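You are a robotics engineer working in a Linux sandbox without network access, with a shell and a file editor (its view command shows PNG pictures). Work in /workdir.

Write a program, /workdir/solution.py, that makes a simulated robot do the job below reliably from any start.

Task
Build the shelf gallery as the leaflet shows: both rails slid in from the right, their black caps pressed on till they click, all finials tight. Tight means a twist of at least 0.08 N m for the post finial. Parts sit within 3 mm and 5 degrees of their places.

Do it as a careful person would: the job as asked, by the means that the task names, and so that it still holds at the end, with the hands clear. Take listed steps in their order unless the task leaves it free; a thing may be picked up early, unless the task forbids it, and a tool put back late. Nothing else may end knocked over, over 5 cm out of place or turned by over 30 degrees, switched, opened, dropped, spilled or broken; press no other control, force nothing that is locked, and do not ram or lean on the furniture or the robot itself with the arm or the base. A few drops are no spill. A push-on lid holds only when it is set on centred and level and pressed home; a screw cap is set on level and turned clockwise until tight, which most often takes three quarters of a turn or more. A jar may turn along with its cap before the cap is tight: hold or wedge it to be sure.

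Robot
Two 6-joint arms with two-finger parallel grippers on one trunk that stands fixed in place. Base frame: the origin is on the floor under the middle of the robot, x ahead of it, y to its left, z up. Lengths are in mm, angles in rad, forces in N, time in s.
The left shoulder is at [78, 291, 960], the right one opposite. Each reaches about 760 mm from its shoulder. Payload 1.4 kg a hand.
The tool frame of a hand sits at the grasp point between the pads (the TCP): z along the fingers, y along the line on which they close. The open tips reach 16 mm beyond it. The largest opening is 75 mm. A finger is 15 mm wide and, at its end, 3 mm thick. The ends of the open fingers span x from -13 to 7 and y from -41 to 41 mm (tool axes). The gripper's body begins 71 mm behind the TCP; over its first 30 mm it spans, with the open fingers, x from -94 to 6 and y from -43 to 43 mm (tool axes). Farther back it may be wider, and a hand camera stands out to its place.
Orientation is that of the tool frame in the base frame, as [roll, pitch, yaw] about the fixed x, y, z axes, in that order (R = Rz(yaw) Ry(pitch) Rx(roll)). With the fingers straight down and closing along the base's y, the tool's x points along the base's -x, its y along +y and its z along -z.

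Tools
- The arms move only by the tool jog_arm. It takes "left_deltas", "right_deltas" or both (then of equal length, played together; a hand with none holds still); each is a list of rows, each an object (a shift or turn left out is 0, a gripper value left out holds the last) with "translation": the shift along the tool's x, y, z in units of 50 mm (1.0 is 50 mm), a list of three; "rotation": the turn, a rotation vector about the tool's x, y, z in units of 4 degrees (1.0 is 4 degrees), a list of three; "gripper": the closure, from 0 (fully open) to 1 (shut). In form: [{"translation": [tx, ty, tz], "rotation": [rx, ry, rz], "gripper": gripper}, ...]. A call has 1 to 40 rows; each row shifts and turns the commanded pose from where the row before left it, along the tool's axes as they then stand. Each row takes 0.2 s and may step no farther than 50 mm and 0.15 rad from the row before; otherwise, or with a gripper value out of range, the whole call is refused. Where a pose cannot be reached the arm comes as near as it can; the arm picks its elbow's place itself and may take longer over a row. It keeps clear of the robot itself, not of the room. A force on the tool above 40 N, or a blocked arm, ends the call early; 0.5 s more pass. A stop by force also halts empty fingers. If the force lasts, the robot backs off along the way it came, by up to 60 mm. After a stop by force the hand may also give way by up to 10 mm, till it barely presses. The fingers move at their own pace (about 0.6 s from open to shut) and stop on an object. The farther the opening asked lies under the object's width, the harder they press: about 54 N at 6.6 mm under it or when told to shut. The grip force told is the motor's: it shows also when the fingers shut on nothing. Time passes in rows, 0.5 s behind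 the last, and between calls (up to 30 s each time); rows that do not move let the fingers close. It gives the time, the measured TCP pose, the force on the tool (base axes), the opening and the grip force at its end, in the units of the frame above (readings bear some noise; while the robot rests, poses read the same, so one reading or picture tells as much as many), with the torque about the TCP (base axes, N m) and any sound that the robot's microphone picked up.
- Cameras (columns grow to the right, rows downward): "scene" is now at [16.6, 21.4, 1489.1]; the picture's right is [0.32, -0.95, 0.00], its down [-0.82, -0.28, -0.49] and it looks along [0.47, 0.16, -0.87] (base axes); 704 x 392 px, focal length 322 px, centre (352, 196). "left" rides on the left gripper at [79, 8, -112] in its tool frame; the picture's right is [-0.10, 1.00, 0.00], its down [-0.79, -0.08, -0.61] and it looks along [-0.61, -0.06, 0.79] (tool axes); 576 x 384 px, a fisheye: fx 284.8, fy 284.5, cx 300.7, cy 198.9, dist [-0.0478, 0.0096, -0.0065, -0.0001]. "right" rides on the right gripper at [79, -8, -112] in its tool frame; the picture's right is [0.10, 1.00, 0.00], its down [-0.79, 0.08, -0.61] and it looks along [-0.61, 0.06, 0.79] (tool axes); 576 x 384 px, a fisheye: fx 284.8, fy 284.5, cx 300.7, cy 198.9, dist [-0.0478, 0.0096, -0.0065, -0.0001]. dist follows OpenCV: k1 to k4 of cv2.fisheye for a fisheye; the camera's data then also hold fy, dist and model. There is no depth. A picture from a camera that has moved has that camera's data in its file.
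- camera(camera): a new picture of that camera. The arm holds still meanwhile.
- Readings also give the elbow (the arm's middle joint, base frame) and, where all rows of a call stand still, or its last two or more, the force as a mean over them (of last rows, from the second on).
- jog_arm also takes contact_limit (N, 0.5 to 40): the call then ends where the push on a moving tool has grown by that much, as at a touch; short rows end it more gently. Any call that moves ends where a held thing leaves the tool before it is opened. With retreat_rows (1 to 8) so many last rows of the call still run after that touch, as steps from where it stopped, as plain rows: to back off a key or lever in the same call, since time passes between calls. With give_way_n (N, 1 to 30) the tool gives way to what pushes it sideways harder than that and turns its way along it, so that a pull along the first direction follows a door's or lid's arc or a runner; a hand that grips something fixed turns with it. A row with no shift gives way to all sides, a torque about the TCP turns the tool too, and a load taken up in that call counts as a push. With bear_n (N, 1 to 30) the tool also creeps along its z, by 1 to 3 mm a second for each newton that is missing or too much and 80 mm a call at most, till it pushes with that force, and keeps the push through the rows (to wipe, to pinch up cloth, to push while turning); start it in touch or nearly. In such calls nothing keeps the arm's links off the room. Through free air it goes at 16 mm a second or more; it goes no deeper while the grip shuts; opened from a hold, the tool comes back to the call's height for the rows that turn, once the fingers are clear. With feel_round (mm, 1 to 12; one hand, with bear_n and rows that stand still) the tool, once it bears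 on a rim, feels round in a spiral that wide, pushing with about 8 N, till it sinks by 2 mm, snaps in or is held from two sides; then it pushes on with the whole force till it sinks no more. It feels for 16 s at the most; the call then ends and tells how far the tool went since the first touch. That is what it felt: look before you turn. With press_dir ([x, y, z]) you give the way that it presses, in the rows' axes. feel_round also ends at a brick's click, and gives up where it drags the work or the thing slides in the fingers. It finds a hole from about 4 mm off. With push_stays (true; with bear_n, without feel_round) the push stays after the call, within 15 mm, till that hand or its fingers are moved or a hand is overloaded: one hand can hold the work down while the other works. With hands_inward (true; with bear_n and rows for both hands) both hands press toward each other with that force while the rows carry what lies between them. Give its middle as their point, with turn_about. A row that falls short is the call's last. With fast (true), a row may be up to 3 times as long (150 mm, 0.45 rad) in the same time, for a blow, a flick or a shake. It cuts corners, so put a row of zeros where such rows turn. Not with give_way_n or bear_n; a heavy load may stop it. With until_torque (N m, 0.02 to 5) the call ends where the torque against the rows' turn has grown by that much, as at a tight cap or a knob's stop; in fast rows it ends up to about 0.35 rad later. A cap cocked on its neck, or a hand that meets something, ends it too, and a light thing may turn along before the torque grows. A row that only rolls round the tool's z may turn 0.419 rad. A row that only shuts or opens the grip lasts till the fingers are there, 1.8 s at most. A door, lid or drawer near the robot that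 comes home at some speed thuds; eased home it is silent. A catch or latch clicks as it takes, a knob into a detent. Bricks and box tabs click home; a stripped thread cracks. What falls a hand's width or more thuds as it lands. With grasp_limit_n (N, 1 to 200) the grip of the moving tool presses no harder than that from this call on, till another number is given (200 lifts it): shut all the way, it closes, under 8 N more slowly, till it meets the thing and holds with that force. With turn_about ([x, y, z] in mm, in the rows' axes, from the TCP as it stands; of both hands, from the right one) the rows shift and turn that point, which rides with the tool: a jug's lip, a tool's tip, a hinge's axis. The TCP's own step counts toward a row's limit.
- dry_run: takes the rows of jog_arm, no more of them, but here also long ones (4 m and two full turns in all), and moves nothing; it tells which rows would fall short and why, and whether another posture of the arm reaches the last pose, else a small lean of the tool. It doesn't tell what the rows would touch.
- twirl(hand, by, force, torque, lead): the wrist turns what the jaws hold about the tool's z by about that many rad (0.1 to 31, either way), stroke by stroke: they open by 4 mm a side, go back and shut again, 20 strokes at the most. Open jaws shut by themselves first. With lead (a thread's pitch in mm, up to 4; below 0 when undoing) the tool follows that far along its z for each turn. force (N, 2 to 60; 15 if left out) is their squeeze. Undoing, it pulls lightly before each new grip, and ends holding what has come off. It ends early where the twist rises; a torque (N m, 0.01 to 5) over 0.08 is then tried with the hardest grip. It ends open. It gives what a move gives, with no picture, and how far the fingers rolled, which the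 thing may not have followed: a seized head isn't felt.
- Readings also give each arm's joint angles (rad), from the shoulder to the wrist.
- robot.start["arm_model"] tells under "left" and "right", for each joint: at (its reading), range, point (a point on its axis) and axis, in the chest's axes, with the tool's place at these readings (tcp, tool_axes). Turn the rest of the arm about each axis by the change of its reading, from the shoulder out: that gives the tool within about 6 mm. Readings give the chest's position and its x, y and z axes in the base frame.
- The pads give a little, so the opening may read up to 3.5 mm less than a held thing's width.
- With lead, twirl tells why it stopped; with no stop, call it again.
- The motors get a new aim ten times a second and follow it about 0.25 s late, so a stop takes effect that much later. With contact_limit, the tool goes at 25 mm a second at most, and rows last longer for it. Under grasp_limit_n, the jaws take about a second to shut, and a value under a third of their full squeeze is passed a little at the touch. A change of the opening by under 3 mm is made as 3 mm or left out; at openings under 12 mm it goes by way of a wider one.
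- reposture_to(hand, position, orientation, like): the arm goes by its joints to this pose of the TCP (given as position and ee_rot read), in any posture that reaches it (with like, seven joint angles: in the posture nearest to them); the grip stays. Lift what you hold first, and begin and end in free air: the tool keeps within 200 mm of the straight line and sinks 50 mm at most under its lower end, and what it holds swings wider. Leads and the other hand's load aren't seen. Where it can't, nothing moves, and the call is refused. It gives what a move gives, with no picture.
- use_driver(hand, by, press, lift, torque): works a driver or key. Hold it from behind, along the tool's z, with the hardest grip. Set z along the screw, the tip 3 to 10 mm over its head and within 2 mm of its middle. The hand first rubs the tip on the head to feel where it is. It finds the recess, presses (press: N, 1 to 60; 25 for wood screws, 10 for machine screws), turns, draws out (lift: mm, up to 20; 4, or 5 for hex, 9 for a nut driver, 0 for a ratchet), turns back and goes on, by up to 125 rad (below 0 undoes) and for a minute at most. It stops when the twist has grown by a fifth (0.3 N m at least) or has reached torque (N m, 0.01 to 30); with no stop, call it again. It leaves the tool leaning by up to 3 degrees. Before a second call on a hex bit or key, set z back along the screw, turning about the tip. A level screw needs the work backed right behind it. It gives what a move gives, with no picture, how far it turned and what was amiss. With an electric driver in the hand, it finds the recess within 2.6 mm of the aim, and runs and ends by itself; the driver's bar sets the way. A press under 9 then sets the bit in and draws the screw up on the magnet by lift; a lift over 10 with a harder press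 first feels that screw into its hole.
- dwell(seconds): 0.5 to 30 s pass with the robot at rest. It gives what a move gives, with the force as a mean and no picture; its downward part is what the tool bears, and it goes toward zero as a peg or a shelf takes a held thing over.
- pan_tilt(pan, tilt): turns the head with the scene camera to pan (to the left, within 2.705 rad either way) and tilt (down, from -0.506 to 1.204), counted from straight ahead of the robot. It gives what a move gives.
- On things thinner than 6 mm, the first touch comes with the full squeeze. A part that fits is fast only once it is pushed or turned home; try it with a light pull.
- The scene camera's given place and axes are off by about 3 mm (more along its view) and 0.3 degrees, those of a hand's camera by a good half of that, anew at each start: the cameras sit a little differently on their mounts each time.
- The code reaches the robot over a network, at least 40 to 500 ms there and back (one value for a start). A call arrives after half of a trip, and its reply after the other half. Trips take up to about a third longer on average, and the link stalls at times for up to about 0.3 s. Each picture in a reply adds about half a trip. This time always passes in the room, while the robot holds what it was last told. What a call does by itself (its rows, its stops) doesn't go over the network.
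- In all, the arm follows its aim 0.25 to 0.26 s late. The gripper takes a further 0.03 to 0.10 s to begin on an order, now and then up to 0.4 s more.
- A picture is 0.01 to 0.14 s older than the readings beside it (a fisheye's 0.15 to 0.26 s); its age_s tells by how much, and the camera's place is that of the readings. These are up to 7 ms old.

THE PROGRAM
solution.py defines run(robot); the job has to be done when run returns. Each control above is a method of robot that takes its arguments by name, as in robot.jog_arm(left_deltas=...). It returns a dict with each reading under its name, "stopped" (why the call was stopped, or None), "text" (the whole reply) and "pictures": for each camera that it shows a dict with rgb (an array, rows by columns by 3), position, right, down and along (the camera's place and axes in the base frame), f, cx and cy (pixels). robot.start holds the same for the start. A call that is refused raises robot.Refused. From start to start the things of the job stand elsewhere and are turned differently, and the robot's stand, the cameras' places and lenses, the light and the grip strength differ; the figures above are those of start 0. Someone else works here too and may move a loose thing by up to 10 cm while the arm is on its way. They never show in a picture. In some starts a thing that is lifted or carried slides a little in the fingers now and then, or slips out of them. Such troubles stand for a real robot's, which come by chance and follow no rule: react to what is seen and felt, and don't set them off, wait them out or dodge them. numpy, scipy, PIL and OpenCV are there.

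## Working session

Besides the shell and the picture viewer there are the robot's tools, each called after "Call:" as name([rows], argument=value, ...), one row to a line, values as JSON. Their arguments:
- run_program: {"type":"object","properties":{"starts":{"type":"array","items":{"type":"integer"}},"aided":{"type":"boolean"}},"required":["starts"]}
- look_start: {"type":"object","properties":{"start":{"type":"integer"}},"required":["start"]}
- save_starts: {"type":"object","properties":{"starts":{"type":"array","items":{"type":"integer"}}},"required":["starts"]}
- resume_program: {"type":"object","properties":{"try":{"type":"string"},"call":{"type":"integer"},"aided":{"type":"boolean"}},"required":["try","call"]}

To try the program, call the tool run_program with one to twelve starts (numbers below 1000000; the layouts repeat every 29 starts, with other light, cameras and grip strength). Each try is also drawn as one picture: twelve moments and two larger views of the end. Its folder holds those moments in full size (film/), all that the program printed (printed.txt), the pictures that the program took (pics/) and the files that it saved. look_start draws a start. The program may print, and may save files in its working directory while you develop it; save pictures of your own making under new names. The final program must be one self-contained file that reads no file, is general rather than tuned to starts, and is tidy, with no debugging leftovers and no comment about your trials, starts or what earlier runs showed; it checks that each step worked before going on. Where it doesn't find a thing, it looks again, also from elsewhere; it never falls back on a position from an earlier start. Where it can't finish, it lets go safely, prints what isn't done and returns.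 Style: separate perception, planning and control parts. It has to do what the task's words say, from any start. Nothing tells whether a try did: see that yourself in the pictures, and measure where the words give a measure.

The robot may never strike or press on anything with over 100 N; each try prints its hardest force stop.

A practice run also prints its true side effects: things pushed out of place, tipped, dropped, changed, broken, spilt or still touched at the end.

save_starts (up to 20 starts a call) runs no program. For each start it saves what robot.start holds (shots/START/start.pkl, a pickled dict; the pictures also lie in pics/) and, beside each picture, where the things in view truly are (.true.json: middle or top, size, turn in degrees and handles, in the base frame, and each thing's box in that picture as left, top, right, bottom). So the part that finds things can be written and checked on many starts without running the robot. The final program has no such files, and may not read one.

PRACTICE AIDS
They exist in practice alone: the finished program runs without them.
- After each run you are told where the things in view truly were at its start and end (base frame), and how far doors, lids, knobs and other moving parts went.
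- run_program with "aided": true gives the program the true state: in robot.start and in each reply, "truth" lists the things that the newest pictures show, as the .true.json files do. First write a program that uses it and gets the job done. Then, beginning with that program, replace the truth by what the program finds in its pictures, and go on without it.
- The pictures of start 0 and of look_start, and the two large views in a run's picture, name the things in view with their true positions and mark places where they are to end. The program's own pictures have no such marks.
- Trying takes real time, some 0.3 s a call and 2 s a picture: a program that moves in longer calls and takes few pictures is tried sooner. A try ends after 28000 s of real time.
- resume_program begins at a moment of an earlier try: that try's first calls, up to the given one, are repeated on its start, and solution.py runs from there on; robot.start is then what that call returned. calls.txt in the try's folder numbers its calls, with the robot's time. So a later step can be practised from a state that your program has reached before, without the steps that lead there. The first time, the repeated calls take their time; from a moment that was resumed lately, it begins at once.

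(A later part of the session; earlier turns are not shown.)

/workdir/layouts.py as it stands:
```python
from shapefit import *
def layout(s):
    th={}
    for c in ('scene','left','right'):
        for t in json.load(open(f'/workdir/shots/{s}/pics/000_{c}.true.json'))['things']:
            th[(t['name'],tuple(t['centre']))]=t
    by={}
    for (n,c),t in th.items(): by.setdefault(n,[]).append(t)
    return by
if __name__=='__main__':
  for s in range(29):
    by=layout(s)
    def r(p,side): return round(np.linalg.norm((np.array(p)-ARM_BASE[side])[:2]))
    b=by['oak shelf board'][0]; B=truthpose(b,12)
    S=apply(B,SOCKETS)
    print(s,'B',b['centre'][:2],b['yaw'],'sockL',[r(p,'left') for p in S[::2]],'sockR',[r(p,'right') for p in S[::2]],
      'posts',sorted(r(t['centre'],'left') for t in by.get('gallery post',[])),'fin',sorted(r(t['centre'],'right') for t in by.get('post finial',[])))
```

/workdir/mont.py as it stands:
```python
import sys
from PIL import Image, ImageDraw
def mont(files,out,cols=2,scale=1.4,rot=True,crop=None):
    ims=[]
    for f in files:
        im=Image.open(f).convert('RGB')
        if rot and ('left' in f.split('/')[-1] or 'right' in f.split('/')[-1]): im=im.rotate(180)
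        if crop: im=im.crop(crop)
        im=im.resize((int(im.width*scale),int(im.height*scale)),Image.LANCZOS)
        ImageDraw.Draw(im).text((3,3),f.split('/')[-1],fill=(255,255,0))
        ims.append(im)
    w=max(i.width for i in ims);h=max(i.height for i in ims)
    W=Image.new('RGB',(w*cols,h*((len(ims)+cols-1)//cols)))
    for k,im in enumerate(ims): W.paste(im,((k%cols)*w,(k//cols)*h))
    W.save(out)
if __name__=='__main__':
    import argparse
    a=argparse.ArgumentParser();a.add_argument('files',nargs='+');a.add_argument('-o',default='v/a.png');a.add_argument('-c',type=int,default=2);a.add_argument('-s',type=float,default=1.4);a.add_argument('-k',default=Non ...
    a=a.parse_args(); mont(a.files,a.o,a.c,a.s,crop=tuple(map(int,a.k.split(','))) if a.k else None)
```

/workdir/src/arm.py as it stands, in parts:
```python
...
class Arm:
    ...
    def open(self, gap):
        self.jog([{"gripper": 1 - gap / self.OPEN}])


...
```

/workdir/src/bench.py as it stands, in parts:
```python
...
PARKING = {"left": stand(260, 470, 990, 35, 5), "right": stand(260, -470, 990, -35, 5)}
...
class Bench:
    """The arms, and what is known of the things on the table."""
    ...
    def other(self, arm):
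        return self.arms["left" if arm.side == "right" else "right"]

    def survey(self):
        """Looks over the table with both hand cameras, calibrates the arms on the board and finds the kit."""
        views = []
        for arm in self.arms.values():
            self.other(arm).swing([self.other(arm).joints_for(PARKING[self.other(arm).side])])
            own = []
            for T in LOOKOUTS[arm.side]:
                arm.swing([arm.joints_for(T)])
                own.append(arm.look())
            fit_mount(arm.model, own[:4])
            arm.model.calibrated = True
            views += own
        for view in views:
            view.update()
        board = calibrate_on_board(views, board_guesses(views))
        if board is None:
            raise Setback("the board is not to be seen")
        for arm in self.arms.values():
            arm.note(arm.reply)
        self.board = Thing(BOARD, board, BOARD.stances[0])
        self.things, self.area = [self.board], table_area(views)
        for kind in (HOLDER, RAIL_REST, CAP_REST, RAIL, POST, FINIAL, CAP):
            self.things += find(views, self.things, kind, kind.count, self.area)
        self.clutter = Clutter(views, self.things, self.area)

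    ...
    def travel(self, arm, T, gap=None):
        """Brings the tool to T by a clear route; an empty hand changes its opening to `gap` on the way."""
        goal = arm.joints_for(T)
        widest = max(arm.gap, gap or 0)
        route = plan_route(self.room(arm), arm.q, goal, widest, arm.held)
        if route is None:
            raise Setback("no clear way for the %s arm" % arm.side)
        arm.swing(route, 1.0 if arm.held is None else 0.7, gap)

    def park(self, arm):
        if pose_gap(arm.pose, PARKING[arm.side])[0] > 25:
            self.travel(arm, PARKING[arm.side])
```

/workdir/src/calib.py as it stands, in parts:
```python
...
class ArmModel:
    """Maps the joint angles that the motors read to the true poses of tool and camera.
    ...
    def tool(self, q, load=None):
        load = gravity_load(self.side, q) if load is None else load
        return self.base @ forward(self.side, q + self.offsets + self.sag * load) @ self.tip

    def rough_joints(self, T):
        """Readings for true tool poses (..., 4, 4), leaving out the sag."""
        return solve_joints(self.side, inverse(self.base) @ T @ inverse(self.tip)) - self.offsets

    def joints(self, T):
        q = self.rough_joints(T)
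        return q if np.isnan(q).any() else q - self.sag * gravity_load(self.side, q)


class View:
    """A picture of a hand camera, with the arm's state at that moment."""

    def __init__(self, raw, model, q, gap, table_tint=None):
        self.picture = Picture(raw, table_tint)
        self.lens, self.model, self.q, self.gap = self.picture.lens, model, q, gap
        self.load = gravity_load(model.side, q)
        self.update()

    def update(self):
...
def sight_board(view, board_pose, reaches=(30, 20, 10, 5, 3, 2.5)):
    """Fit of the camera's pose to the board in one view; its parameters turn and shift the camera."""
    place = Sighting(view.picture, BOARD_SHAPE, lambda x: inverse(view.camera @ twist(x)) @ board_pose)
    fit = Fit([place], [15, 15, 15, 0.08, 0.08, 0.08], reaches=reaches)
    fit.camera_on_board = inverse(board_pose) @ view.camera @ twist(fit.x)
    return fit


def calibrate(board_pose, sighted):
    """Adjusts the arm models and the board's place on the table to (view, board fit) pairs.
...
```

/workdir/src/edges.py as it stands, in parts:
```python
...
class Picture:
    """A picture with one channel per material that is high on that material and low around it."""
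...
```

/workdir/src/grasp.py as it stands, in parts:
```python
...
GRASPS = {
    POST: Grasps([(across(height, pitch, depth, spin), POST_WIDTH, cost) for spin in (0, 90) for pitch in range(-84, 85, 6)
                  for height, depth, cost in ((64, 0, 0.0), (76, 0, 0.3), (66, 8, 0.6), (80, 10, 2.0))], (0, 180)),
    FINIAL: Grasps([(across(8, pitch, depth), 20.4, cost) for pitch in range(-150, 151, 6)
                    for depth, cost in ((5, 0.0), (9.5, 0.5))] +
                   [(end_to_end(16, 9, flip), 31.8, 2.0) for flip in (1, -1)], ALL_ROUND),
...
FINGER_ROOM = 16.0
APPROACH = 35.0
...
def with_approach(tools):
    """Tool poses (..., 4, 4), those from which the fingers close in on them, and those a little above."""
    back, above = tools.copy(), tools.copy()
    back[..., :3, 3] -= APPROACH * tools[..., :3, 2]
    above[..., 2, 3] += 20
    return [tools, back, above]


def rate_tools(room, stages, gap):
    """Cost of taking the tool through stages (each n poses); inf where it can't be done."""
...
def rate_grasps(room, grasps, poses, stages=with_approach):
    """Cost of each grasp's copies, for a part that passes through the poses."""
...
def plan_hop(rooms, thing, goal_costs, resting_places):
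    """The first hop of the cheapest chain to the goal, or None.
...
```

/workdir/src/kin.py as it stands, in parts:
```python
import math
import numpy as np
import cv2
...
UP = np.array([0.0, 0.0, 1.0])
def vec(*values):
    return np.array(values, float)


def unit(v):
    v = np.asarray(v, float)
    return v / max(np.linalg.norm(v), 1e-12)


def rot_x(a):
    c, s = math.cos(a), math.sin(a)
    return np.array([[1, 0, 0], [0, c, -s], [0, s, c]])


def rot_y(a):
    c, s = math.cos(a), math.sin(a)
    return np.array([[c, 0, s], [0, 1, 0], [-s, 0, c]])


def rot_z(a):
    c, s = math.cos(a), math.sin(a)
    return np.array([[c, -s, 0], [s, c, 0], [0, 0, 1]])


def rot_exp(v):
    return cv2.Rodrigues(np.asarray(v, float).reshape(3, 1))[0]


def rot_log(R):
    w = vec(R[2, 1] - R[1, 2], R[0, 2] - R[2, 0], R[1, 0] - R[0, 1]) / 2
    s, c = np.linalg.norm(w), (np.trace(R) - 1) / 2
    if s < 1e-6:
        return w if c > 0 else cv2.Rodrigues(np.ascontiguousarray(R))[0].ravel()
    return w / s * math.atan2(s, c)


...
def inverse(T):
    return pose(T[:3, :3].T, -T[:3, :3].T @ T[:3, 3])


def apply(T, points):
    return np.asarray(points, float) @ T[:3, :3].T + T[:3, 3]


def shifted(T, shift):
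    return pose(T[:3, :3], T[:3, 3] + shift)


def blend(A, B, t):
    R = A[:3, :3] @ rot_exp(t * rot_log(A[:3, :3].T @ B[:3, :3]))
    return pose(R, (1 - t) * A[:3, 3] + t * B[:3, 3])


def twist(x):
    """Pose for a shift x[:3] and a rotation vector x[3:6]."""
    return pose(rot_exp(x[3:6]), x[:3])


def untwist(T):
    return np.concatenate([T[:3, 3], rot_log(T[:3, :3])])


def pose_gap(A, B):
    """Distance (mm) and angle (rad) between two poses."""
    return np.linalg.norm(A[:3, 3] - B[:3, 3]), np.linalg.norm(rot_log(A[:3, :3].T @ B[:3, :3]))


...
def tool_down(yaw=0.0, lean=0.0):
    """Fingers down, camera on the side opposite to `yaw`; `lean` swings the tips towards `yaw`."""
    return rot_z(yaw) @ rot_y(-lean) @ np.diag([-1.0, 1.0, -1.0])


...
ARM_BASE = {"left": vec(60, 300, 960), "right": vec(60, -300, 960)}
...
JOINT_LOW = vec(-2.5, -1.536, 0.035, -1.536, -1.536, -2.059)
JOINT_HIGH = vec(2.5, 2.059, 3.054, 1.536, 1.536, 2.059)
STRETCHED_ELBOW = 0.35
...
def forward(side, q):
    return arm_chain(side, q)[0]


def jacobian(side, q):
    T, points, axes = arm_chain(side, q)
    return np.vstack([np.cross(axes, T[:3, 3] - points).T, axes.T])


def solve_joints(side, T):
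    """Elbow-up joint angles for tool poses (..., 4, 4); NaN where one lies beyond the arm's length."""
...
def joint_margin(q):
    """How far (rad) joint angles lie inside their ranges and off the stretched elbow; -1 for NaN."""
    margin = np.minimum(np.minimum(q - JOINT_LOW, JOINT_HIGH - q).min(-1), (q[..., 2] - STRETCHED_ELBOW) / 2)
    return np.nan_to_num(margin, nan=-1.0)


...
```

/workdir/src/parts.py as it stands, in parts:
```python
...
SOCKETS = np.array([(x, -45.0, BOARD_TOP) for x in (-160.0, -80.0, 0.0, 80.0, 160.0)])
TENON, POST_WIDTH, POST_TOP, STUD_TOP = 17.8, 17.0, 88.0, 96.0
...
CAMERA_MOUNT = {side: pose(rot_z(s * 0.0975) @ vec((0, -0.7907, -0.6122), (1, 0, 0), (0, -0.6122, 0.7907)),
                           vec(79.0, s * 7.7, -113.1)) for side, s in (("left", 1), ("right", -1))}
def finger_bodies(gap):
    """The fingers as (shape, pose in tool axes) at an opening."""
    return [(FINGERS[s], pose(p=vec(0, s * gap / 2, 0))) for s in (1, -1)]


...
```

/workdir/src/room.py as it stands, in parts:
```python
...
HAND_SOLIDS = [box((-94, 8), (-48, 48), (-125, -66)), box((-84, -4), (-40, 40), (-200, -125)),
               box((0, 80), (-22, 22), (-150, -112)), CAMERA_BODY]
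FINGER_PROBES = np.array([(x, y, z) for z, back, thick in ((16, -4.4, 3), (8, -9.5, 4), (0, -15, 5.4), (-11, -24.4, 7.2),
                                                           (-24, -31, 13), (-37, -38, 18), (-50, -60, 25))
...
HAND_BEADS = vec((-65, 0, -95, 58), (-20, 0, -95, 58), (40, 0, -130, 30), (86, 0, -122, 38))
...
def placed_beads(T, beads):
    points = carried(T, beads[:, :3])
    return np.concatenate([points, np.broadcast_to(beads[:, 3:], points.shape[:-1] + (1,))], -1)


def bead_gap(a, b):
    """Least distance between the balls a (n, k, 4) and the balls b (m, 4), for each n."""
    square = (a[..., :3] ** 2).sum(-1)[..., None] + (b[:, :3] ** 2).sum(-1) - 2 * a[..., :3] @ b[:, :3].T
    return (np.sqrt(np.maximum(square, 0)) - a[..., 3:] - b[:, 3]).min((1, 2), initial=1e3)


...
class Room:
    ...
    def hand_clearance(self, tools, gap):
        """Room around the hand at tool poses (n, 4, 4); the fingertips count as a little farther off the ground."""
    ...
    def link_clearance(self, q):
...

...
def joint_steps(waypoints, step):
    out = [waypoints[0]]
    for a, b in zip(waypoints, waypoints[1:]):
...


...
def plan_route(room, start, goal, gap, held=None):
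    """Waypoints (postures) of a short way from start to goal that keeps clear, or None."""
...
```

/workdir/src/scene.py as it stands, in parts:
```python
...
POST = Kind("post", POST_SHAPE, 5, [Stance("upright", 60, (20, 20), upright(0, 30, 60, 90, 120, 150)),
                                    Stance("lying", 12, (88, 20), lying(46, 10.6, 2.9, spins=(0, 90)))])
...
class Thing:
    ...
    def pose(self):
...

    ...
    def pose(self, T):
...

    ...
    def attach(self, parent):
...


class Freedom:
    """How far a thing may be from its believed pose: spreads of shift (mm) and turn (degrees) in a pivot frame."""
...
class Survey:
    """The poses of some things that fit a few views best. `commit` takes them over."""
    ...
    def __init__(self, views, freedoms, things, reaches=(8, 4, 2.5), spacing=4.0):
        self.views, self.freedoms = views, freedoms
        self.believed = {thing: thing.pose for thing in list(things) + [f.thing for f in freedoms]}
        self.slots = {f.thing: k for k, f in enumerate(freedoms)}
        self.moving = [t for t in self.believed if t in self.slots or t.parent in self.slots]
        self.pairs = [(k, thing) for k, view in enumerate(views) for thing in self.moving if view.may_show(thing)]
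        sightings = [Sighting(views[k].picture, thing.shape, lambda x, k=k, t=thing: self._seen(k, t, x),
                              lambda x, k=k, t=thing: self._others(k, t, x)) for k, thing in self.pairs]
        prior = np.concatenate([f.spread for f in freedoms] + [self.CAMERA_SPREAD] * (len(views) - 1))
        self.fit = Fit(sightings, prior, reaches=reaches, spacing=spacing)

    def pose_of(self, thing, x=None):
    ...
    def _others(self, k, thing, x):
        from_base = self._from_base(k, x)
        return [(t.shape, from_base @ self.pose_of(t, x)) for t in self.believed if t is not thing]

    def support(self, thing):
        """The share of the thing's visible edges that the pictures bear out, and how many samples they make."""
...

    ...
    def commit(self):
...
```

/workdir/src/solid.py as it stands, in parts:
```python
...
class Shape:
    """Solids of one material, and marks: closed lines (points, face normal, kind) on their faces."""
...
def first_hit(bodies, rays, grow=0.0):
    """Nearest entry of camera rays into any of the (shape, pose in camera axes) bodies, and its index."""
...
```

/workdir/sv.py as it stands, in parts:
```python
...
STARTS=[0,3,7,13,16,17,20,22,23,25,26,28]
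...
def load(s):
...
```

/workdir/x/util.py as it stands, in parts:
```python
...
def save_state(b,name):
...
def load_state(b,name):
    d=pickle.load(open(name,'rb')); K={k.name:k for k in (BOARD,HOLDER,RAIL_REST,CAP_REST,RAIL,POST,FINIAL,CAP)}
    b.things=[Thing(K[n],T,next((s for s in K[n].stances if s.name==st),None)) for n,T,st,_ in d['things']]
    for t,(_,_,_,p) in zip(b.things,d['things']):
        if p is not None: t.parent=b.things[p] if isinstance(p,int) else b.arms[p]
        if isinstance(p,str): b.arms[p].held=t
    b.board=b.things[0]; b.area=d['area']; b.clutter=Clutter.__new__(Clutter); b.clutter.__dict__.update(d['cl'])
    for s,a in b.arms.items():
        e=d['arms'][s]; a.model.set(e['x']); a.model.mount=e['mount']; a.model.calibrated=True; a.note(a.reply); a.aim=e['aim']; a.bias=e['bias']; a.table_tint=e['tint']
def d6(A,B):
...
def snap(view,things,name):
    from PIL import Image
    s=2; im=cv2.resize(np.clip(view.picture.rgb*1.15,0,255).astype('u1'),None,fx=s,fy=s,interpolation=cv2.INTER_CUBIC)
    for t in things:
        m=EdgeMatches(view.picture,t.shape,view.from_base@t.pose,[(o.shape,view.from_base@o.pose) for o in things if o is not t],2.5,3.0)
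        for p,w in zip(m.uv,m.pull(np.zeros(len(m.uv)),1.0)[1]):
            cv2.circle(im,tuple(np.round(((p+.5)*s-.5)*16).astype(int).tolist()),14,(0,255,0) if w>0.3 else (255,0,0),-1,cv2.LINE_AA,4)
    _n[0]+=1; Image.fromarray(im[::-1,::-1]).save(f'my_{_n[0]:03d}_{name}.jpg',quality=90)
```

```bash
cd /workdir
cat > t27.py <<'E'
from sv import *
res={}
for s in STARTS[:8]:
    M,V,B,E,by,(S,_)=load(s); L=pickle.load(open(f'runs/009_start{s}/survey.pkl','rb'))
    S=[(v,sight_board(v,B,(6,3,2.5))) for v in V]
    q0=[v.q.copy() for v in V]
    for rho in (0,0.5,1,2):
        for v,q,e in zip(V,q0,L): v.q=q+rho*vec(.3,.17,.14,.07,.07,.1)*(q-solve_joints(e['side'],e['aim']))
        B2,mis=calibrate(B,[(v,f) for v,f in S if f.share>0.6 and f.extent[0]>60]); res.setdefault(rho,[]).append(np.sqrt((mis**2).mean()))
for k,v in res.items(): print(k,np.round(v,2),np.mean(v).round(3))
E
python t27.py
```

```text
0 [0.56 0.49 0.55 0.6  0.68 0.53 0.48 0.64] 0.567
0.5 [0.55 0.49 0.52 0.6  0.65 0.51 0.47 0.61] 0.549
1 [0.55 0.49 0.5  0.6  0.62 0.5  0.47 0.59] 0.541
2 [0.57 0.52 0.49 0.62 0.61 0.53 0.53 0.57] 0.555
```

```bash
cd /workdir && cat > src/arm.py <<'E'


# ----------------------------------------------------------------------------
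# Control: one soft arm, moved by rows and corrected from its readings
# ----------------------------------------------------------------------------
class Setback(Exception):
    """A step did not go as planned; the job looks again and retries."""


class Push:
    """A true tool pose, with a force (N) that the tool is to exert at a point there, and a torque (N m)."""

    def __init__(self, tool, force=(0, 0, 0), point=None, torque=(0, 0, 0)):
        lever = np.zeros(3) if point is None else (point - tool[:3, 3]) / 1000
        self.tool, self.wrench = tool, np.concatenate([force, np.cross(lever, force) + torque])


class Arm:
    """`pose` and `q` are as the calibrated model gives them; `read` and `aim` are as the motors count."""

    OPEN = 75.0
    ROW_SHIFT, ROW_TURN, MAX_ROWS = 32.0, 0.11, 40
    STIFFNESS = vec(80, 80, 80, 10, 10, 10)
    FLEX = vec(0.3, 0.17, 0.14, 0.07, 0.07, 0.1)

    def __init__(self, robot, side):
        self.robot, self.side, self.model = robot, side, ArmModel(side)
        self.aim, self.bias = None, np.zeros(6)
        self.table_tint, self.held = None, None
        self.note(robot.start)

    def note(self, reply):
        side, self.reply = self.side, reply
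        roll, pitch, yaw = reply[side + "_ee_rot"]
        self.gap = reply[side + "_finger_gap"]
        self.force = vec(*reply.get(side + "_mean force", reply[side + "_wrist_force"]))
        self.locate(pose(rot_z(yaw) @ rot_y(pitch) @ rot_x(roll), reply[side + "_position"]))

    def locate(self, read):
        """The links flex by a share of what the motors give way."""
        angles, s = self.reply[self.side + "_joint angles"], 1.0 if self.side == "right" else -1.0
        coarse = vec(s * angles[0], angles[1], angles[3], angles[4], s * (angles[5] - math.pi / 2), s * angles[6])
        q = solve_joints(self.side, read)
        q = q if np.abs(q - coarse).max() < 0.02 else coarse
        self.read, self.aim = read, read if self.aim is None else self.aim
        self.q = q + self.FLEX * np.nan_to_num(q - solve_joints(self.side, self.aim))
        self.pose = self.model.tool(self.q)

    def joints_for(self, T):
        q = self.model.joints(T)
        if joint_margin(q) < -0.02:
            raise Setback("a pose lies out of reach")
        return q

    def aim_for(self, q, wrench=np.zeros(6)):
        """The pose to command so that the arm stays at a posture while it exerts a wrench."""
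        J = jacobian(self.side, q + self.model.offsets)
        torques = J[:3].T @ wrench[:3] / 1000 + J[3:].T @ wrench[3:]
        low = np.maximum(JOINT_LOW + 0.005, vec(-9, -9, STRETCHED_ELBOW - 0.06, -9, -9, -9))
        aim = q + self.bias + torques * (1 + self.FLEX) / self.STIFFNESS
        return forward(self.side, np.clip(aim, low, JOINT_HIGH - 0.005))

    def look(self, occluders=()):
        raw = self.robot.camera(camera=self.side)["pictures"][self.side]
        axes = np.column_stack([raw["right"], raw["down"], raw["along"]])
        self.locate(pose(rot_exp(rot_log(axes)), raw["position"]) @ inverse(CAMERA_MOUNT[self.side]))
        view = View(raw, self.model, self.q, self.gap, self.table_tint, occluders)
        if view.picture.table_share > 0.15:
            self.table_tint = view.picture.tint
        return view

    def bodies(self):
        """The hand as (shape, pose) pairs."""
        return [(shape, self.pose @ T) for shape, T in finger_bodies(self.gap) + [(HAND_SHAPE, np.eye(4))]]

    def rows_along(self, path, pace=1.0):
        """Rows that lead the aim along a path of poses, starting and ending gently."""
        lengths = [max(d / self.ROW_SHIFT, a / self.ROW_TURN) / pace for d, a in map(pose_gap, path, path[1:])]
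        marks = np.concatenate([[0], np.cumsum(lengths)])
        count = math.ceil(marks[-1] + min(marks[-1], 1.5) + 1e-6)
        steps = np.minimum(np.minimum(np.arange(count), np.arange(count)[::-1]) * 0.4 + 0.4, 1)
        poses = [path[0]]
        for mark in np.cumsum(steps) / steps.sum() * marks[-1]:
            k = min(np.searchsorted(marks, mark, "right") - 1, len(lengths) - 1)
            poses.append(blend(path[k], path[k + 1], (mark - marks[k]) / lengths[k] if lengths[k] > 1e-9 else 1))
        return [row_between(A, B) for A, B in zip(poses, poses[1:])]

    def jog(self, rows, **options):
        """Plays rows; a stop is a setback."""
        for k in range(0, len(rows), self.MAX_ROWS):
            part = rows[k:k + self.MAX_ROWS]
            reply = self.robot.jog_arm(**{self.side + "_deltas": part}, **options)
            self.follow(part, reply)
            if reply["stopped"]:
                raise Setback(reply["stopped"])

    def follow(self, rows, reply):
        """Keeps track of the aim after rows were played. A stop sets it to where the tool is."""
        for row in rows:
            if "translation" in row:
                self.aim = self.aim @ twist(np.concatenate([50 * vec(*row["translation"]), np.radians(row["rotation"]) * 4]))
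        if reply["stopped"]:
            self.aim, self.bias = None, np.zeros(6)
        self.note(reply)

    def glide(self, aims, pace=1.0, gap=None):
        rows = self.rows_along([self.aim] + aims, pace) + [{}]
        if gap is not None:
            rows[0]["gripper"] = 1 - gap / self.OPEN
        self.jog(rows)

    def swing(self, waypoints, pace=1.0, gap=None):
        """Moves by the joints through the waypoints."""
        self.bias = np.zeros(6)
        self.glide([self.aim_for(q) for q in joint_steps([self.q] + list(waypoints), 0.05)[1:]], pace, gap)

    def move(self, T, pace=0.5, gap=None):
        """Moves in a straight line to a true pose."""
        self.glide([self.aim_for(self.joints_for(T))], pace, gap)

    def settle(self, T, tolerance=0.8, tries=6):
        """Moves to a true pose and works off what friction leaves, till within `tolerance` mm of it."""
        q = self.joints_for(T)
        for _ in range(tries):
            self.glide([self.aim_for(q)], 0.5)
            off, turn = pose_gap(self.pose, T)
            if max(off, 100 * turn) < tolerance:
                break
            self.bias = np.clip(self.bias + 0.7 * (q - self.q), -0.04, 0.04)
        return off

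    def press_rows(self, pushes, pace):
        """Rows that lead through the pushes, with a pause at each."""
        aims = [self.aim] + [self.aim_for(self.joints_for(push.tool), push.wrench) for push in pushes]
        return [row for pair in zip(aims, aims[1:]) for row in self.rows_along(pair, pace) + [{}]]

    def press(self, *pushes, pace=0.3):
        self.jog(self.press_rows(pushes, pace))

    def relax(self):
        """Takes the force off what the tool presses on, and leaves it where it is."""
        self.glide([self.aim_for(self.q)], 0.6)

    def grip(self, force=200.0):
        self.jog([{"gripper": 1.0}], grasp_limit_n=force)

    def open(self, gap):
        self.jog([{"gripper": 1 - gap / self.OPEN}])


def row_between(A, B):
    step = untwist(inverse(A) @ B)
    return {"translation": (step[:3] / 50).tolist(), "rotation": (step[3:] / math.radians(4)).tolist()}
E
python - <<'E'
import re
def sub(f,a,b):
    s=open(f).read(); assert a in s,(f,a); open(f,'w').write(s.replace(a,b))
sub('src/calib.py','''    def __init__(self, raw, model, q, gap, table_tint=None):
        self.picture = Picture(raw, table_tint)
''','''    def __init__(self, raw, model, q, gap, table_tint=None, occluders=()):
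        self.picture, self.occluders = Picture(raw, table_tint), list(occluders)
''')
sub('src/calib.py','''"""A picture of a hand camera, with the arm's state at that moment."""''','''"""A picture of a hand camera, with the arm's state at that moment and the bodies of the other hand."""''')
sub('src/scene.py','''        return [(t.shape, from_base @ self.pose_of(t, x)) for t in self.believed if t is not thing]
''','''        bodies = [(t.shape, self.pose_of(t, x)) for t in self.believed if t is not thing] + self.views[k].occluders
        return [(shape, from_base @ T) for shape, T in bodies]
''')
sub('src/scene.py','''        prior = np.concatenate([f.spread for f in freedoms] + [self.CAMERA_SPREAD] * (len(views) - 1))
''','''        cameras = [self.CAMERA_SPREAD * (1 if view.model is views[0].model else 3) for view in views[1:]]
        prior = np.concatenate([f.spread for f in freedoms] + cameras)
''')
sub('src/room.py','''FINGER_PROBES =''','''HAND_SHAPE = Shape("black", HAND_SOLIDS)
FINGER_PROBES =''')
sub('src/bench.py','''            arm.note(arm.reply)''','''            arm.locate(arm.read)''')
s=open('src/room.py').read()
s+='''

def plan_lookout(room, present, points, bodies, unlike=None):
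    """A tool pose from which the camera sees points past the bodies; best near, and across the sight `unlike`."""
    model, focus = room.model, points.mean(0)
    bearing = math.atan2(*(focus - ARM_BASE[model.side])[1::-1])
    tools = [present]
    for turn, lean, aside in itertools.product(range(-100, 101, 20), (0, 15, 30, 45, 60), (-0.5, 0, 0.5)):
        R = tool_down(bearing + math.radians(turn), math.radians(lean))
        tools += [pose(R, focus - R @ (model.mount[:3, 3] + reach * unit(vec(-0.27, aside, 1))))
                  for reach in (170, 210, 260, 320, 400)]
    tools = np.array(tools)
    q = model.rough_joints(tools)
    seen = (focus - tools[:, :3, 3])[:, None] @ tools[:, :3, :3] - model.mount[:3, 3]
    ahead, aside = (seen[:, 0, k] / seen[:, 0, 2] for k in (0, 1))
    usable = (joint_margin(q) > 0.08) & (seen[:, 0, 2] > 0) & (np.abs(ahead + 0.27) < 0.17) & (np.abs(aside) < 0.7)
    tools, q, kept = tools[usable], q[usable], np.flatnonzero(usable) == 0
    eyes = (tools @ model.mount)[:, :3, 3]
    reach = np.linalg.norm(focus - eyes, axis=1)
    cost = reach / 120 + np.abs(aside[usable]) - 0.8 * kept
    if unlike is not None:
        cost += 3 * (((focus - eyes) @ unlike) / reach) ** 2
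    cost[np.minimum(room.hand_clearance(tools, 75.0), room.link_clearance(q)) < 30] = np.inf
    best = np.inf, None
    for k in np.argsort(cost):
        if cost[k] >= best[0]:
            break
        hidden = first_hit([(shape, shifted(T, -eyes[k])) for shape, T in bodies], points - eyes[k], 1.0)[0] < 1
        if cost[k] + 6 * hidden.mean() < best[0]:
            best = cost[k] + 6 * hidden.mean(), tools[k]
    return best[1]
'''
open('src/room.py','w').write(s)
sub('src/kin.py','import math\n','import itertools\nimport math\n')
sub('src/bench.py','''        route = plan_route(self.room(arm), arm.q, goal, widest, arm.held)
        if route is None:
''','''        other, route = self.other(arm), None
        room = self.room(arm)
        if min(room.link_clearance(goal[None])[0], bead_gap(placed_beads(T[None], HAND_BEADS), room.other)[0]) > 10:
            route = plan_route(room, arm.q, goal, widest, arm.held)
        if route is None and not self.parked(other) and T is not PARKING[arm.side]:
            self.park(other)
            route = plan_route(self.room(arm), arm.q, goal, widest, arm.held)
        if route is None:
''')
sub('src/bench.py','''    def park(self, arm):
        if pose_gap(arm.pose, PARKING[arm.side])[0] > 25:
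            self.travel(arm, PARKING[arm.side])
''','''    def parked(self, arm):
        return pose_gap(arm.pose, PARKING[arm.side])[0] < 50

    def park(self, arm):
        if not self.parked(arm):
            self.travel(arm, PARKING[arm.side])

    def look(self, arm):
        return arm.look(self.other(arm).bodies())

    def watch(self, arm, points, without=(), unlike=None):
        """A view of some points, for which the arm finds itself a lookout."""
        bodies = [(t.shape, t.pose) for t in self.things if t not in without] + self.other(arm).bodies()
        T = plan_lookout(self.room(arm), arm.pose, points, bodies, unlike)
        if T is None:
            raise Setback("no place to look from")
        if pose_gap(T, arm.pose)[0] > 1 or arm.gap < 70:
            self.travel(arm, T, arm.OPEN)
        return self.look(arm)
''')
sub('x/util.py',"a.note(a.reply); a.aim=e['aim']; a.bias=e['bias'];","a.aim=e['aim']; a.bias=e['bias']; a.note(a.reply);")
sub('x/util.py',"if o is not t],2.5,3.0)","if o is not t]+[(s_,view.from_base@T) for s_,T in view.occluders],2.5,3.0)")
E
cat > x/e3.py <<'E'

def sup(S,t): return '%.2f/%d'%S.support(t)
def run(robot):
    b=Bench(robot); b.survey(); b.park(b.arms['right']); save_state(b,'s0.pkl')
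    arm=b.arms['left']; board=b.board; eye=b.arms['right']
    order=sorted(range(5),key=lambda k:apply(board.pose,SOCKETS[k])[1])
    posts=sorted([t for t in b.things if t.kind is POST],key=lambda t:np.linalg.norm(t.middle-ARM_BASE['left']))
    try:
      for n,(k,post) in enumerate(list(zip(order,posts))):
        rooms={'left':b.room(arm,[post],True)}
        seat=pose(p=SOCKETS[k]-UP*TENON)
        gc={'left':rate_grasps(rooms['left'],GRASPS[POST],[board.pose@seat])}
        hop=plan_hop(rooms,post,gc,lambda:[])
        if hop is None: print('no direct hop'); continue
        T=post.pose@hop.grasp
        b.travel(arm,shifted(T,-APPROACH*T[:3,2]),hop.width+FINGER_ROOM)
        v=b.look(arm); old=post.pose
        S=Survey([v],[Freedom(post,(4,4,1),(0.7,0.7,4))],b.things); S.commit(); print(n,'pre',sup(S,post),d6(old,post.pose))
        T=post.pose@hop.grasp; arm.settle(T,1.5)
        arm.grip(); post.attach(arm); arm.held=post
        arm.move(shifted(T,30*UP))
        cands=[board.pose@seat@pose(rot_z(a)) for a in (0,math.pi)]
        c=rate_tools(rooms['left'],with_approach(np.array([G@inverse(post.local) for G in cands])),33); seat=inverse(board.pose)@cands[int(c.argmin())]
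        def tilted(sx,sy,ang,inset,h):
            corner=vec(6*sx,6*sy,0); R=rot_exp(np.cross(UP,unit(corner))*math.radians(ang))
            return board.pose@seat@pose(R,vec(sx,sy,0)*(6.3-inset)+UP*(TENON+h)-R@corner)@inverse(post.local)
        opts=[(sx,sy) for sx in (1,-1) for sy in (1,-1)]
        c=rate_tools(rooms['left'],[np.array([tilted(*o,8,3.5,h) for o in opts]) for h in (0,25)],17); sx,sy=opts[int(c.argmin())]
        b.travel(arm,tilted(sx,sy,8,3.5,22))
        for h in (8,):
            arm.settle(tilted(sx,sy,8,3.5,h),1.5)
            foot=apply(board.pose@seat,[(0,0,TENON+3),(0,0,TENON+12),(0,0,TENON+35)])
            v2=b.watch(eye,foot,[post],unit(foot[0]-(arm.pose@arm.model.mount)[:3,3])); v=b.look(arm); oldb,oldp=board.pose,post.pose
            S=Survey([v,v2],[Freedom(board,(3,3,2),(0.3,0.3,0.4),board.pose@seat),Freedom(post,(3,0.8,3),(0.7,3,0.7),arm.pose)],b.things,(12,6,3,2.5)); S.commit()
            print('  over',sup(S,board),sup(S,post),d6(oldb@seat,board.pose@seat),d6(oldp,post.pose),'cam2',S.fit.x[12:15]); snap(v,b.things,'over'); snap(v2,b.things,'eye')
        rel=lambda:d6(board.pose@seat,post.pose@pose(p=vec(0,0,0)))
        print('  settle',round(arm.settle(tilted(sx,sy,8,3.5,3),1.0),1),rel())
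        u=(board.pose@seat)[:3,:3]@unit(vec(sx,sy,0)); pt=apply(board.pose@seat,vec(5*sx,5*sy,TENON))
        for name,P in (('touch',Push(tilted(sx,sy,8,3.5,-1),-2.5*UP,pt)),('drag',Push(tilted(sx,sy,8,0,-3),-3*UP+3*u,pt)),('up',Push(tilted(sx,sy,0,0.3,-8),-3*UP+1.5*u,pt)),
                       ('down',Push(tilted(sx,sy,0,0.3,-TENON),-5*UP,pt-7*u)),('home',Push(tilted(sx,sy,0,0.3,-TENON),-12*UP,pt-7*u))):
            arm.press(P); print('  ',name,(sx,sy),rel(),arm.force)
            if n==0: snap(b.look(eye),b.things,name)
        if rel()[2]>6: print('missed'); break
        arm.relax(); arm.open(33); print('  open',rel()); arm.held=None; post.attach(board); post.local=seat
        T=shifted(arm.pose,-APPROACH*arm.pose[:3,2]); arm.move(T)
        vs=[b.look(arm),b.look(eye)]; S=Survey(vs,[Freedom(board,(2,2,1.5),(0.3,0.3,0.3),board.pose@seat),Freedom(post,(1,1,3),(1,1,1))],b.things); S.commit(); print('  seated',sup(S,post),d6(seat,post.local))
    except Setback as e: print('SETBACK',e)
    b.park(arm); b.park(eye); save_state(b,'s1.pkl')
E
python build.py x/util.py x/e3.py
```

```text
1743 lines
```

Call:
run_program(starts=[27])

```text
start 27: the program ran to its end; ended at 359 s after 184 calls; force stops 0; side effects: none; picture: runs/013_start27/film.png
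truly, at the start (base frame, mm): oak shelf board middle [470.0, 150.0, 742.0], turned -90.0 degrees; gallery post middle [254.0, 548.0, 778.0], turned -153.0 degrees; gallery post middle [354.0, 579.0, 778.0], turned -107.0 degrees; gallery post middle [541.0, 419.0, 778.0], turned 9.0 degrees; gallery post middle [335.0, 222.0, 778.0], turned 175.0 degrees; gallery post middle [426.0, 397.0, 778.0], turned -100.0 degrees; gallery rail middle [266.0, 11.0, 750.0], turned 175.0 degrees; gallery rail middle [316.0, 7.0, 750.0], turned 175.0 degrees; post finial middle [504.0, -99.0, 740.0], turned -90.0 degrees; post finial middle [529.0, -228.0, 740.0], turned 109.0 degrees; post finial middle [451.0, -314.0, 740.0], turned 143.0 degrees; post finial middle [539.0, -156.0, 740.0], turned -172.0 degrees; post finial middle [583.0, -298.0, 740.0], turned -3.0 degrees; rail end cap middle [290.0, 476.0, 746.0], turned 142.0 degrees; rail end cap middle [330.0, 445.0, 746.0], turned 142.0 degrees; end cap rest middle [311.0, 460.0, 735.0], turned -128.0 degrees
truly, at the end (base frame, mm): oak shelf board middle [470.0, 151.0, 742.0], turned -90.0 degrees; gallery post middle [426.0, 71.0, 785.0], turned 90.0 degrees; gallery post middle [297.0, 596.0, 740.0], turned -106.0 degrees; gallery post middle [425.0, 311.0, 785.0], turned 90.0 degrees; gallery post middle [425.0, -10.0, 785.0], turned 90.0 degrees; gallery post middle [439.0, 396.0, 740.0], turned 62.0 degrees; gallery rail middle [266.0, 11.0, 750.0], turned 175.0 degrees; gallery rail middle [316.0, 7.0, 750.0], turned 175.0 degrees; post finial middle [504.0, -99.0, 740.0], turned -90.0 degrees; post finial middle [529.0, -228.0, 740.0], turned 109.0 degrees; post finial middle [451.0, -314.0, 740.0],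 turned 143.0 degrees; post finial middle [539.0, -156.0, 740.0], turned -172.0 degrees; post finial middle [583.0, -298.0, 740.0], turned -3.0 degrees; rail end cap middle [290.0, 476.0, 746.0], turned 142.0 degrees; rail end cap middle [330.0, 445.0, 746.0], turned 142.0 degrees; end cap rest middle [311.0, 460.0, 735.0], turned -128.0 degrees
 14.68 -5.27  5.35  0.06] [ 0.1 -0.2 -1.3]
   drag (1, 1) [-0.74  0.43 11.38 -5.51  5.77  0.32] [-2.4  2.6  0.3]
   up (1, 1) [-2.14 -0.28  1.74 -0.06  1.15  0.02] [ 0.6  0.1 -0.8]
   down (1, 1) [-1.62  0.62  2.13  0.43  0.54  0.05] [-0.6 -0.1  3.7]
   home (1, 1) [-0.59  2.46  3.12  0.71  0.19 -0.06] [ 1.1 -1.6 12.2]
  open [-1.31 -0.68  2.45  0.19  0.55 -0.08]
  seated 0.68/129 [-0.47  1.04  0.43  0.75  0.03  0.22]
2 pre 0.30/71 [ 5.92 -2.56 -0.05 -0.05  0.19  0.37]
  over 0.86/416 0.07/89 [ 2.43 -0.17  0.36 -0.07 -0.08  0.13] [-0.23  8.72  0.03  1.65  0.02 -0.09] cam2 [ 1.18 -1.85  1.38]
  settle 0.6 [ 3.26 -3.45 22.51 -5.59 -5.71  0.02]
   touch (-1, 1) [ 4.54 -0.16 17.12 -5.52 -5.66  0.02] [-1.2 -0.4 -0.1]
   drag (-1, 1) [-12.87  23.53  12.44  -2.04  -3.33  -0.59] [ 0.1 -0.5  0.4]
   up (-1, 1) [-5.48 11.92  7.    1.48  0.79 -0.3 ] [-0.2  1.  -0.6]
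   down (-1, 1) [ 1.39  1.88 -6.86 -0.16 -0.51 -0.4 ] [0.2 0.4 1.3]
   home (-1, 1) [  6.76   8.86 -22.78   0.99  -1.63  -0.45] [ 0.   0.3 -0.2]
  open [  6.64   9.68 -22.02   0.82  -1.7   -0.52]
  seated 0.10/95 [-0.7  -2.19  4.32 -0.54  0.18 -0.04]
3 pre 0.05/80 [-0.11  0.97  0.06  0.17  0.01  1.3 ]
  over 0.84/394 0.11/96 [ 1.42 -0.12  0.4  -0.15 -0.02  0.06] [ 0.48 -0.17  1.7   1.04 -0.16  0.08] cam2 [ 1.88 -1.7   0.51]
  settle 1.0 [ 3.9  -2.27 22.38 -5.54 -5.94 -0.29]
   touch (-1, 1) [ 4.08 -2.   17.95 -5.83 -5.59 -0.28] [ 0.6 -0.1  0.1]
   drag (-1, 1) [-10.82  26.49  11.31  -1.2   -3.28  -0.49] [1.  0.1 0.2]
   up (-1, 1) [-5.37 12.1   6.66  1.93  1.04 -0.26] [ 0.  -0.5  0. ]
   down (-1, 1) [ 1.34  4.96 -7.32  0.79 -0.22 -0.25] [-0.5  0.  -0.6]
   home (-1, 1) [  4.4   10.97 -21.54   1.69  -0.79  -0.22] [-0.9 -0.7  0.1]
  open [  4.55  10.53 -21.25   1.42  -0.82  -0.15]
  seated 0.11/107 [-0.99 -2.32  2.9  -0.39  0.32  0.02]
4 pre 0.69/73 [ 0.34 -2.01 -1.62 -0.53  0.08  0.5 ]
  over 0.88/276 0.54/80 [ 1.05 -0.36 -0.64  0.04  0.07 -0.1 ] [-0.45  2.01  2.56 -0.72 -0.05  0.11] cam2 [ 0.98 -0.89 -0.4 ]
  settle 0.7 [ 2.82 -3.71 22.27 -5.74 -5.7  -0.21]
   touch (-1, 1) [ 2.75 -1.21 13.78 -5.17 -5.13  0.11] [-1.2  0.4 -2. ]
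   drag (-1, 1) [ 0.43 -0.85 13.17 -5.6  -5.16  0.12] [ 2.6  2.3 -0.5]
   up (-1, 1) [-0.56 -0.09  3.8   0.16 -0.38  0.07] [-2.3  0.2 -1.4]
   down (-1, 1) [ 1.63 -2.08  0.07 -0.04 -0.23  0.09] [-2.9 -0.7  3.3]
   home (-1, 1) [ 1.59 -3.52  0.4  -0.31 -0.12  0.1 ] [ 0.9 -0.2 12.3]
  open [ 2.24 -3.5   0.38 -0.23 -0.32  0.06]
  seated 0.68/101 [ 0.32 -1.71 -0.87 -0.7   0.07 -0.89]
```

```bash
cd /workdir && head -22 runs/013_start27/printed.txt; ls runs/013_start27/my*; python mont.py runs/013_start27/my_00[12478]*.jpg runs/013_start27/my_010*.jpg -c 3 -s 0.52
```

```text
0 pre 0.74/90 [ 0.65 -0.64 -0.95 -0.08 -0.05 -0.28]
  over 0.86/302 0.56/109 [ 3.78  1.48  1.13  0.01 -0.1   0.  ] [-2.43  0.51  4.85  0.95 -0.68 -0.15] cam2 [3.34 0.5  3.22]
  settle 0.5 [ 3.26 -2.91 22.14 -5.8  -5.48 -0.19]
   touch (-1, 1) [ 4.37 -2.42 19.68 -5.65 -5.65 -0.2 ] [-0.5 -1.1  1.9]
   drag (-1, 1) [-0.54  1.67 18.13 -5.09 -5.49 -0.3 ] [-2.2 -2.2  1.9]
   up (-1, 1) [-1.77  0.92  2.96 -0.59 -0.22 -0.12] [-0.1 -0.3 -0.4]
   down (-1, 1) [ 2.26  1.1   3.01 -0.14 -0.5  -0.03] [ 0.3 -0.7  5. ]
   home (-1, 1) [ 4.58  1.86  4.35  0.02 -0.84 -0.04] [-0.4  0.4 11.1]
  open [ 1.34  0.5   6.38 -0.54 -0.11  0.1 ]
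  seated 0.66/141 [ 1.12 -0.74  0.04 -0.71 -0.67 -0.97]
1 pre 0.69/78 [ 0.34  2.4  -0.53  0.09 -0.07 -0.02]
  over 0.87/407 0.59/91 [-3.07 -1.08 -0.95 -0.36  0.07  0.2 ] [-0.4  -1.58  5.57  0.65  0.44 -0.02] cam2 [ 1.28 -1.51  2.71]
  settle 0.5 [-3.13 -3.85 22.22 -5.88  5.59 -0.12]
   touch (1, 1) [-0.77 -0.13 14.68 -5.27  5.35  0.06] [ 0.1 -0.2 -1.3]
   drag (1, 1) [-0.74  0.43 11.38 -5.51  5.77  0.32] [-2.4  2.6  0.3]
   up (1, 1) [-2.14 -0.28  1.74 -0.06  1.15  0.02] [ 0.6  0.1 -0.8]
   down (1, 1) [-1.62  0.62  2.13  0.43  0.54  0.05] [-0.6 -0.1  3.7]
   home (1, 1) [-0.59  2.46  3.12  0.71  0.19 -0.06] [ 1.1 -1.6 12.2]
  open [-1.31 -0.68  2.45  0.19  0.55 -0.08]
  seated 0.68/129 [-0.47  1.04  0.43  0.75  0.03  0.22]
2 pre 0.30/71 [ 5.92 -2.56 -0.05 -0.05  0.19  0.37]
  over 0.86/416 0.07/89 [ 2.43 -0.17  0.36 -0.07 -0.08  0.13] [-0.23  8.72  0.03  1.65  0.02 -0.09] cam2 [ 1.18 -1.85  1.38]
runs/013_start27/my_001_over.jpg
runs/013_start27/my_002_eye.jpg
runs/013_start27/my_003_touch.jpg
runs/013_start27/my_004_drag.jpg
runs/013_start27/my_005_up.jpg
runs/013_start27/my_006_down.jpg
runs/013_start27/my_007_home.jpg
runs/013_start27/my_008_over.jpg
runs/013_start27/my_009_eye.jpg
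runs/013_start27/my_010_over.jpg
runs/013_start27/my_011_eye.jpg
runs/013_start27/my_012_over.jpg
runs/013_start27/my_013_eye.jpg
runs/013_start27/my_014_over.jpg
runs/013_start27/my_015_eye.jpg
```

View /workdir/v/a.png

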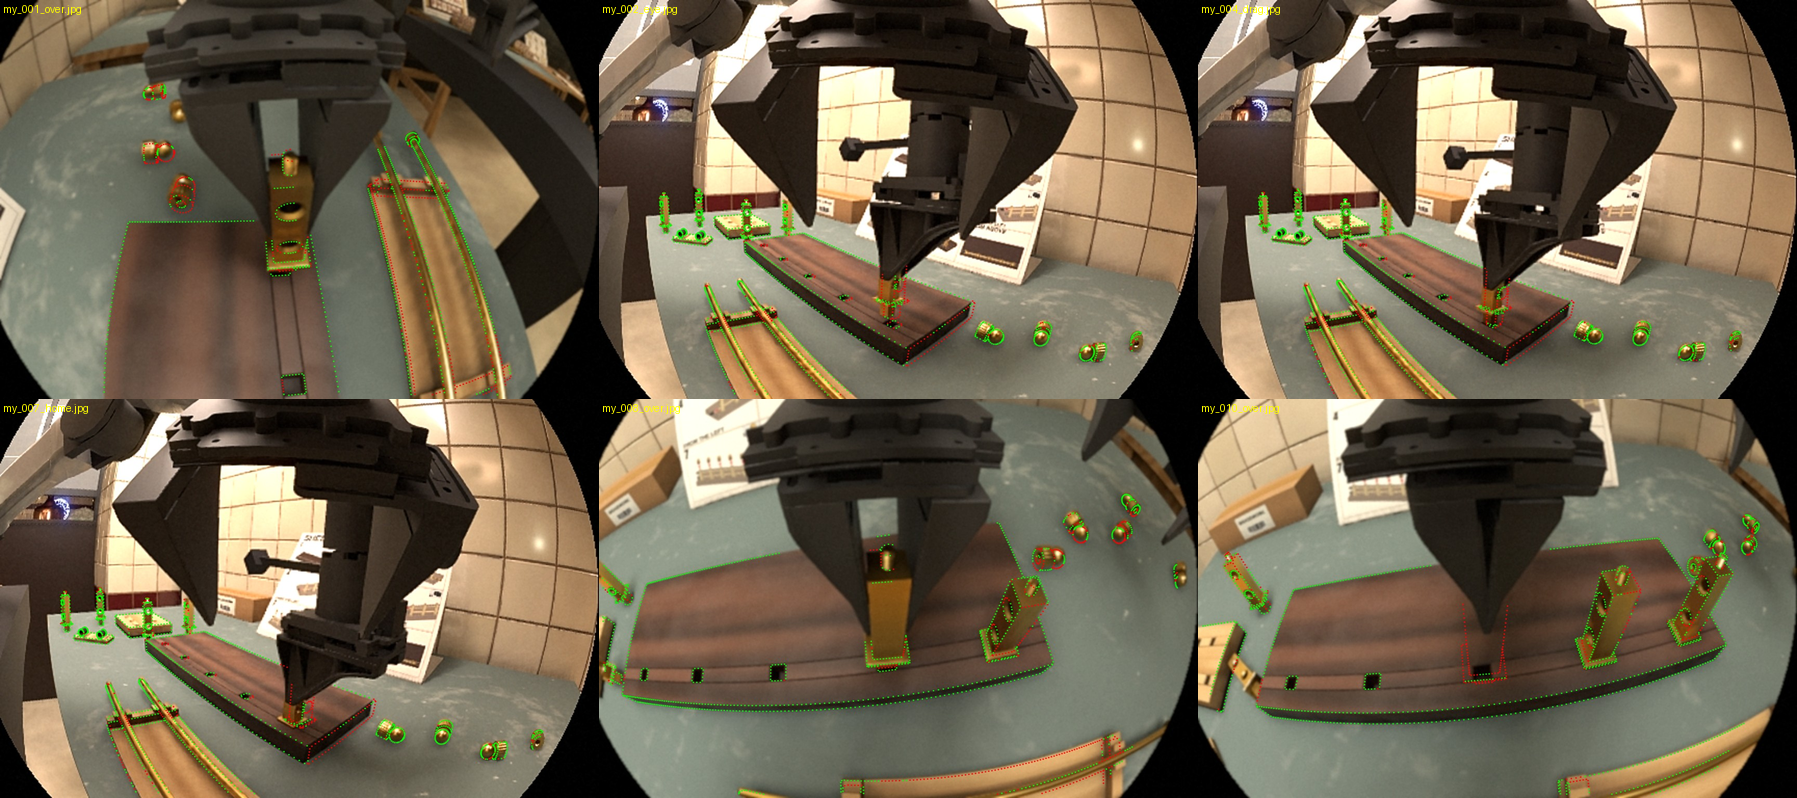

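```bash
cd /workdir && ls runs/013_start27/pics | grep png | tr '\n' ' '; grep -n camera runs/013_start27/calls.txt | sed -n 18,60p | tr '\n' ';'
```

```text
000_left.png 000_right.png 000_scene.png 004_left.png 006_left.png 009_left.png 011_left.png 014_left.png 016_left.png 019_left.png 021_left.png 024_left.png 028_right.png 030_right.png 033_right.png 035_right.png 038_right.png 040_right.png 043_right.png 045_right.png 049_left.png 064_right.png 065_left.png 072_right.png 074_right.png 077_right.png 079_right.png 081_right.png 086_left.png 087_right.png 090_left.png 103_right.png 104_left.png 121_left.png 122_right.png 125_left.png 135_right.png 136_left.png 153_left.png 154_right.png 156_left.png 168_right.png 169_left.png 183_left.png 184_right.png 187_left.png 198_right.png 199_left.png 213_left.png 214_right.png 39:39 92.3 s camera;50:50 115.5 s camera;51:51 116.2 s camera;57:57 124.5 s camera;59:59 127.4 s camera;61:61 130.2 s camera;63:63 132.9 s camera;65:65 135.9 s camera;69:69 142.5 s camera;70:70 143.1 s camera;72:72 152.5 s camera;83:83 178.9 s camera;84:84 179.7 s camera;99:99 204.8 s camera;100:100 205.4 s camera;102:102 210.4 s camera;111:111 226.3 s camera;112:112 227.0 s camera;127:127 251.0 s camera;128:128 251.7 s camera;130:130 257.9 s camera;140:140 278.2 s camera;141:141 278.8 s camera;154:154 299.8 s camera;155:155 300.5 s camera;157:157 306.8 s camera;167:167 325.3 s camera;168:168 326.0 s camera;181:181 347.9 s camera;182:182 348.6 s camera;
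```

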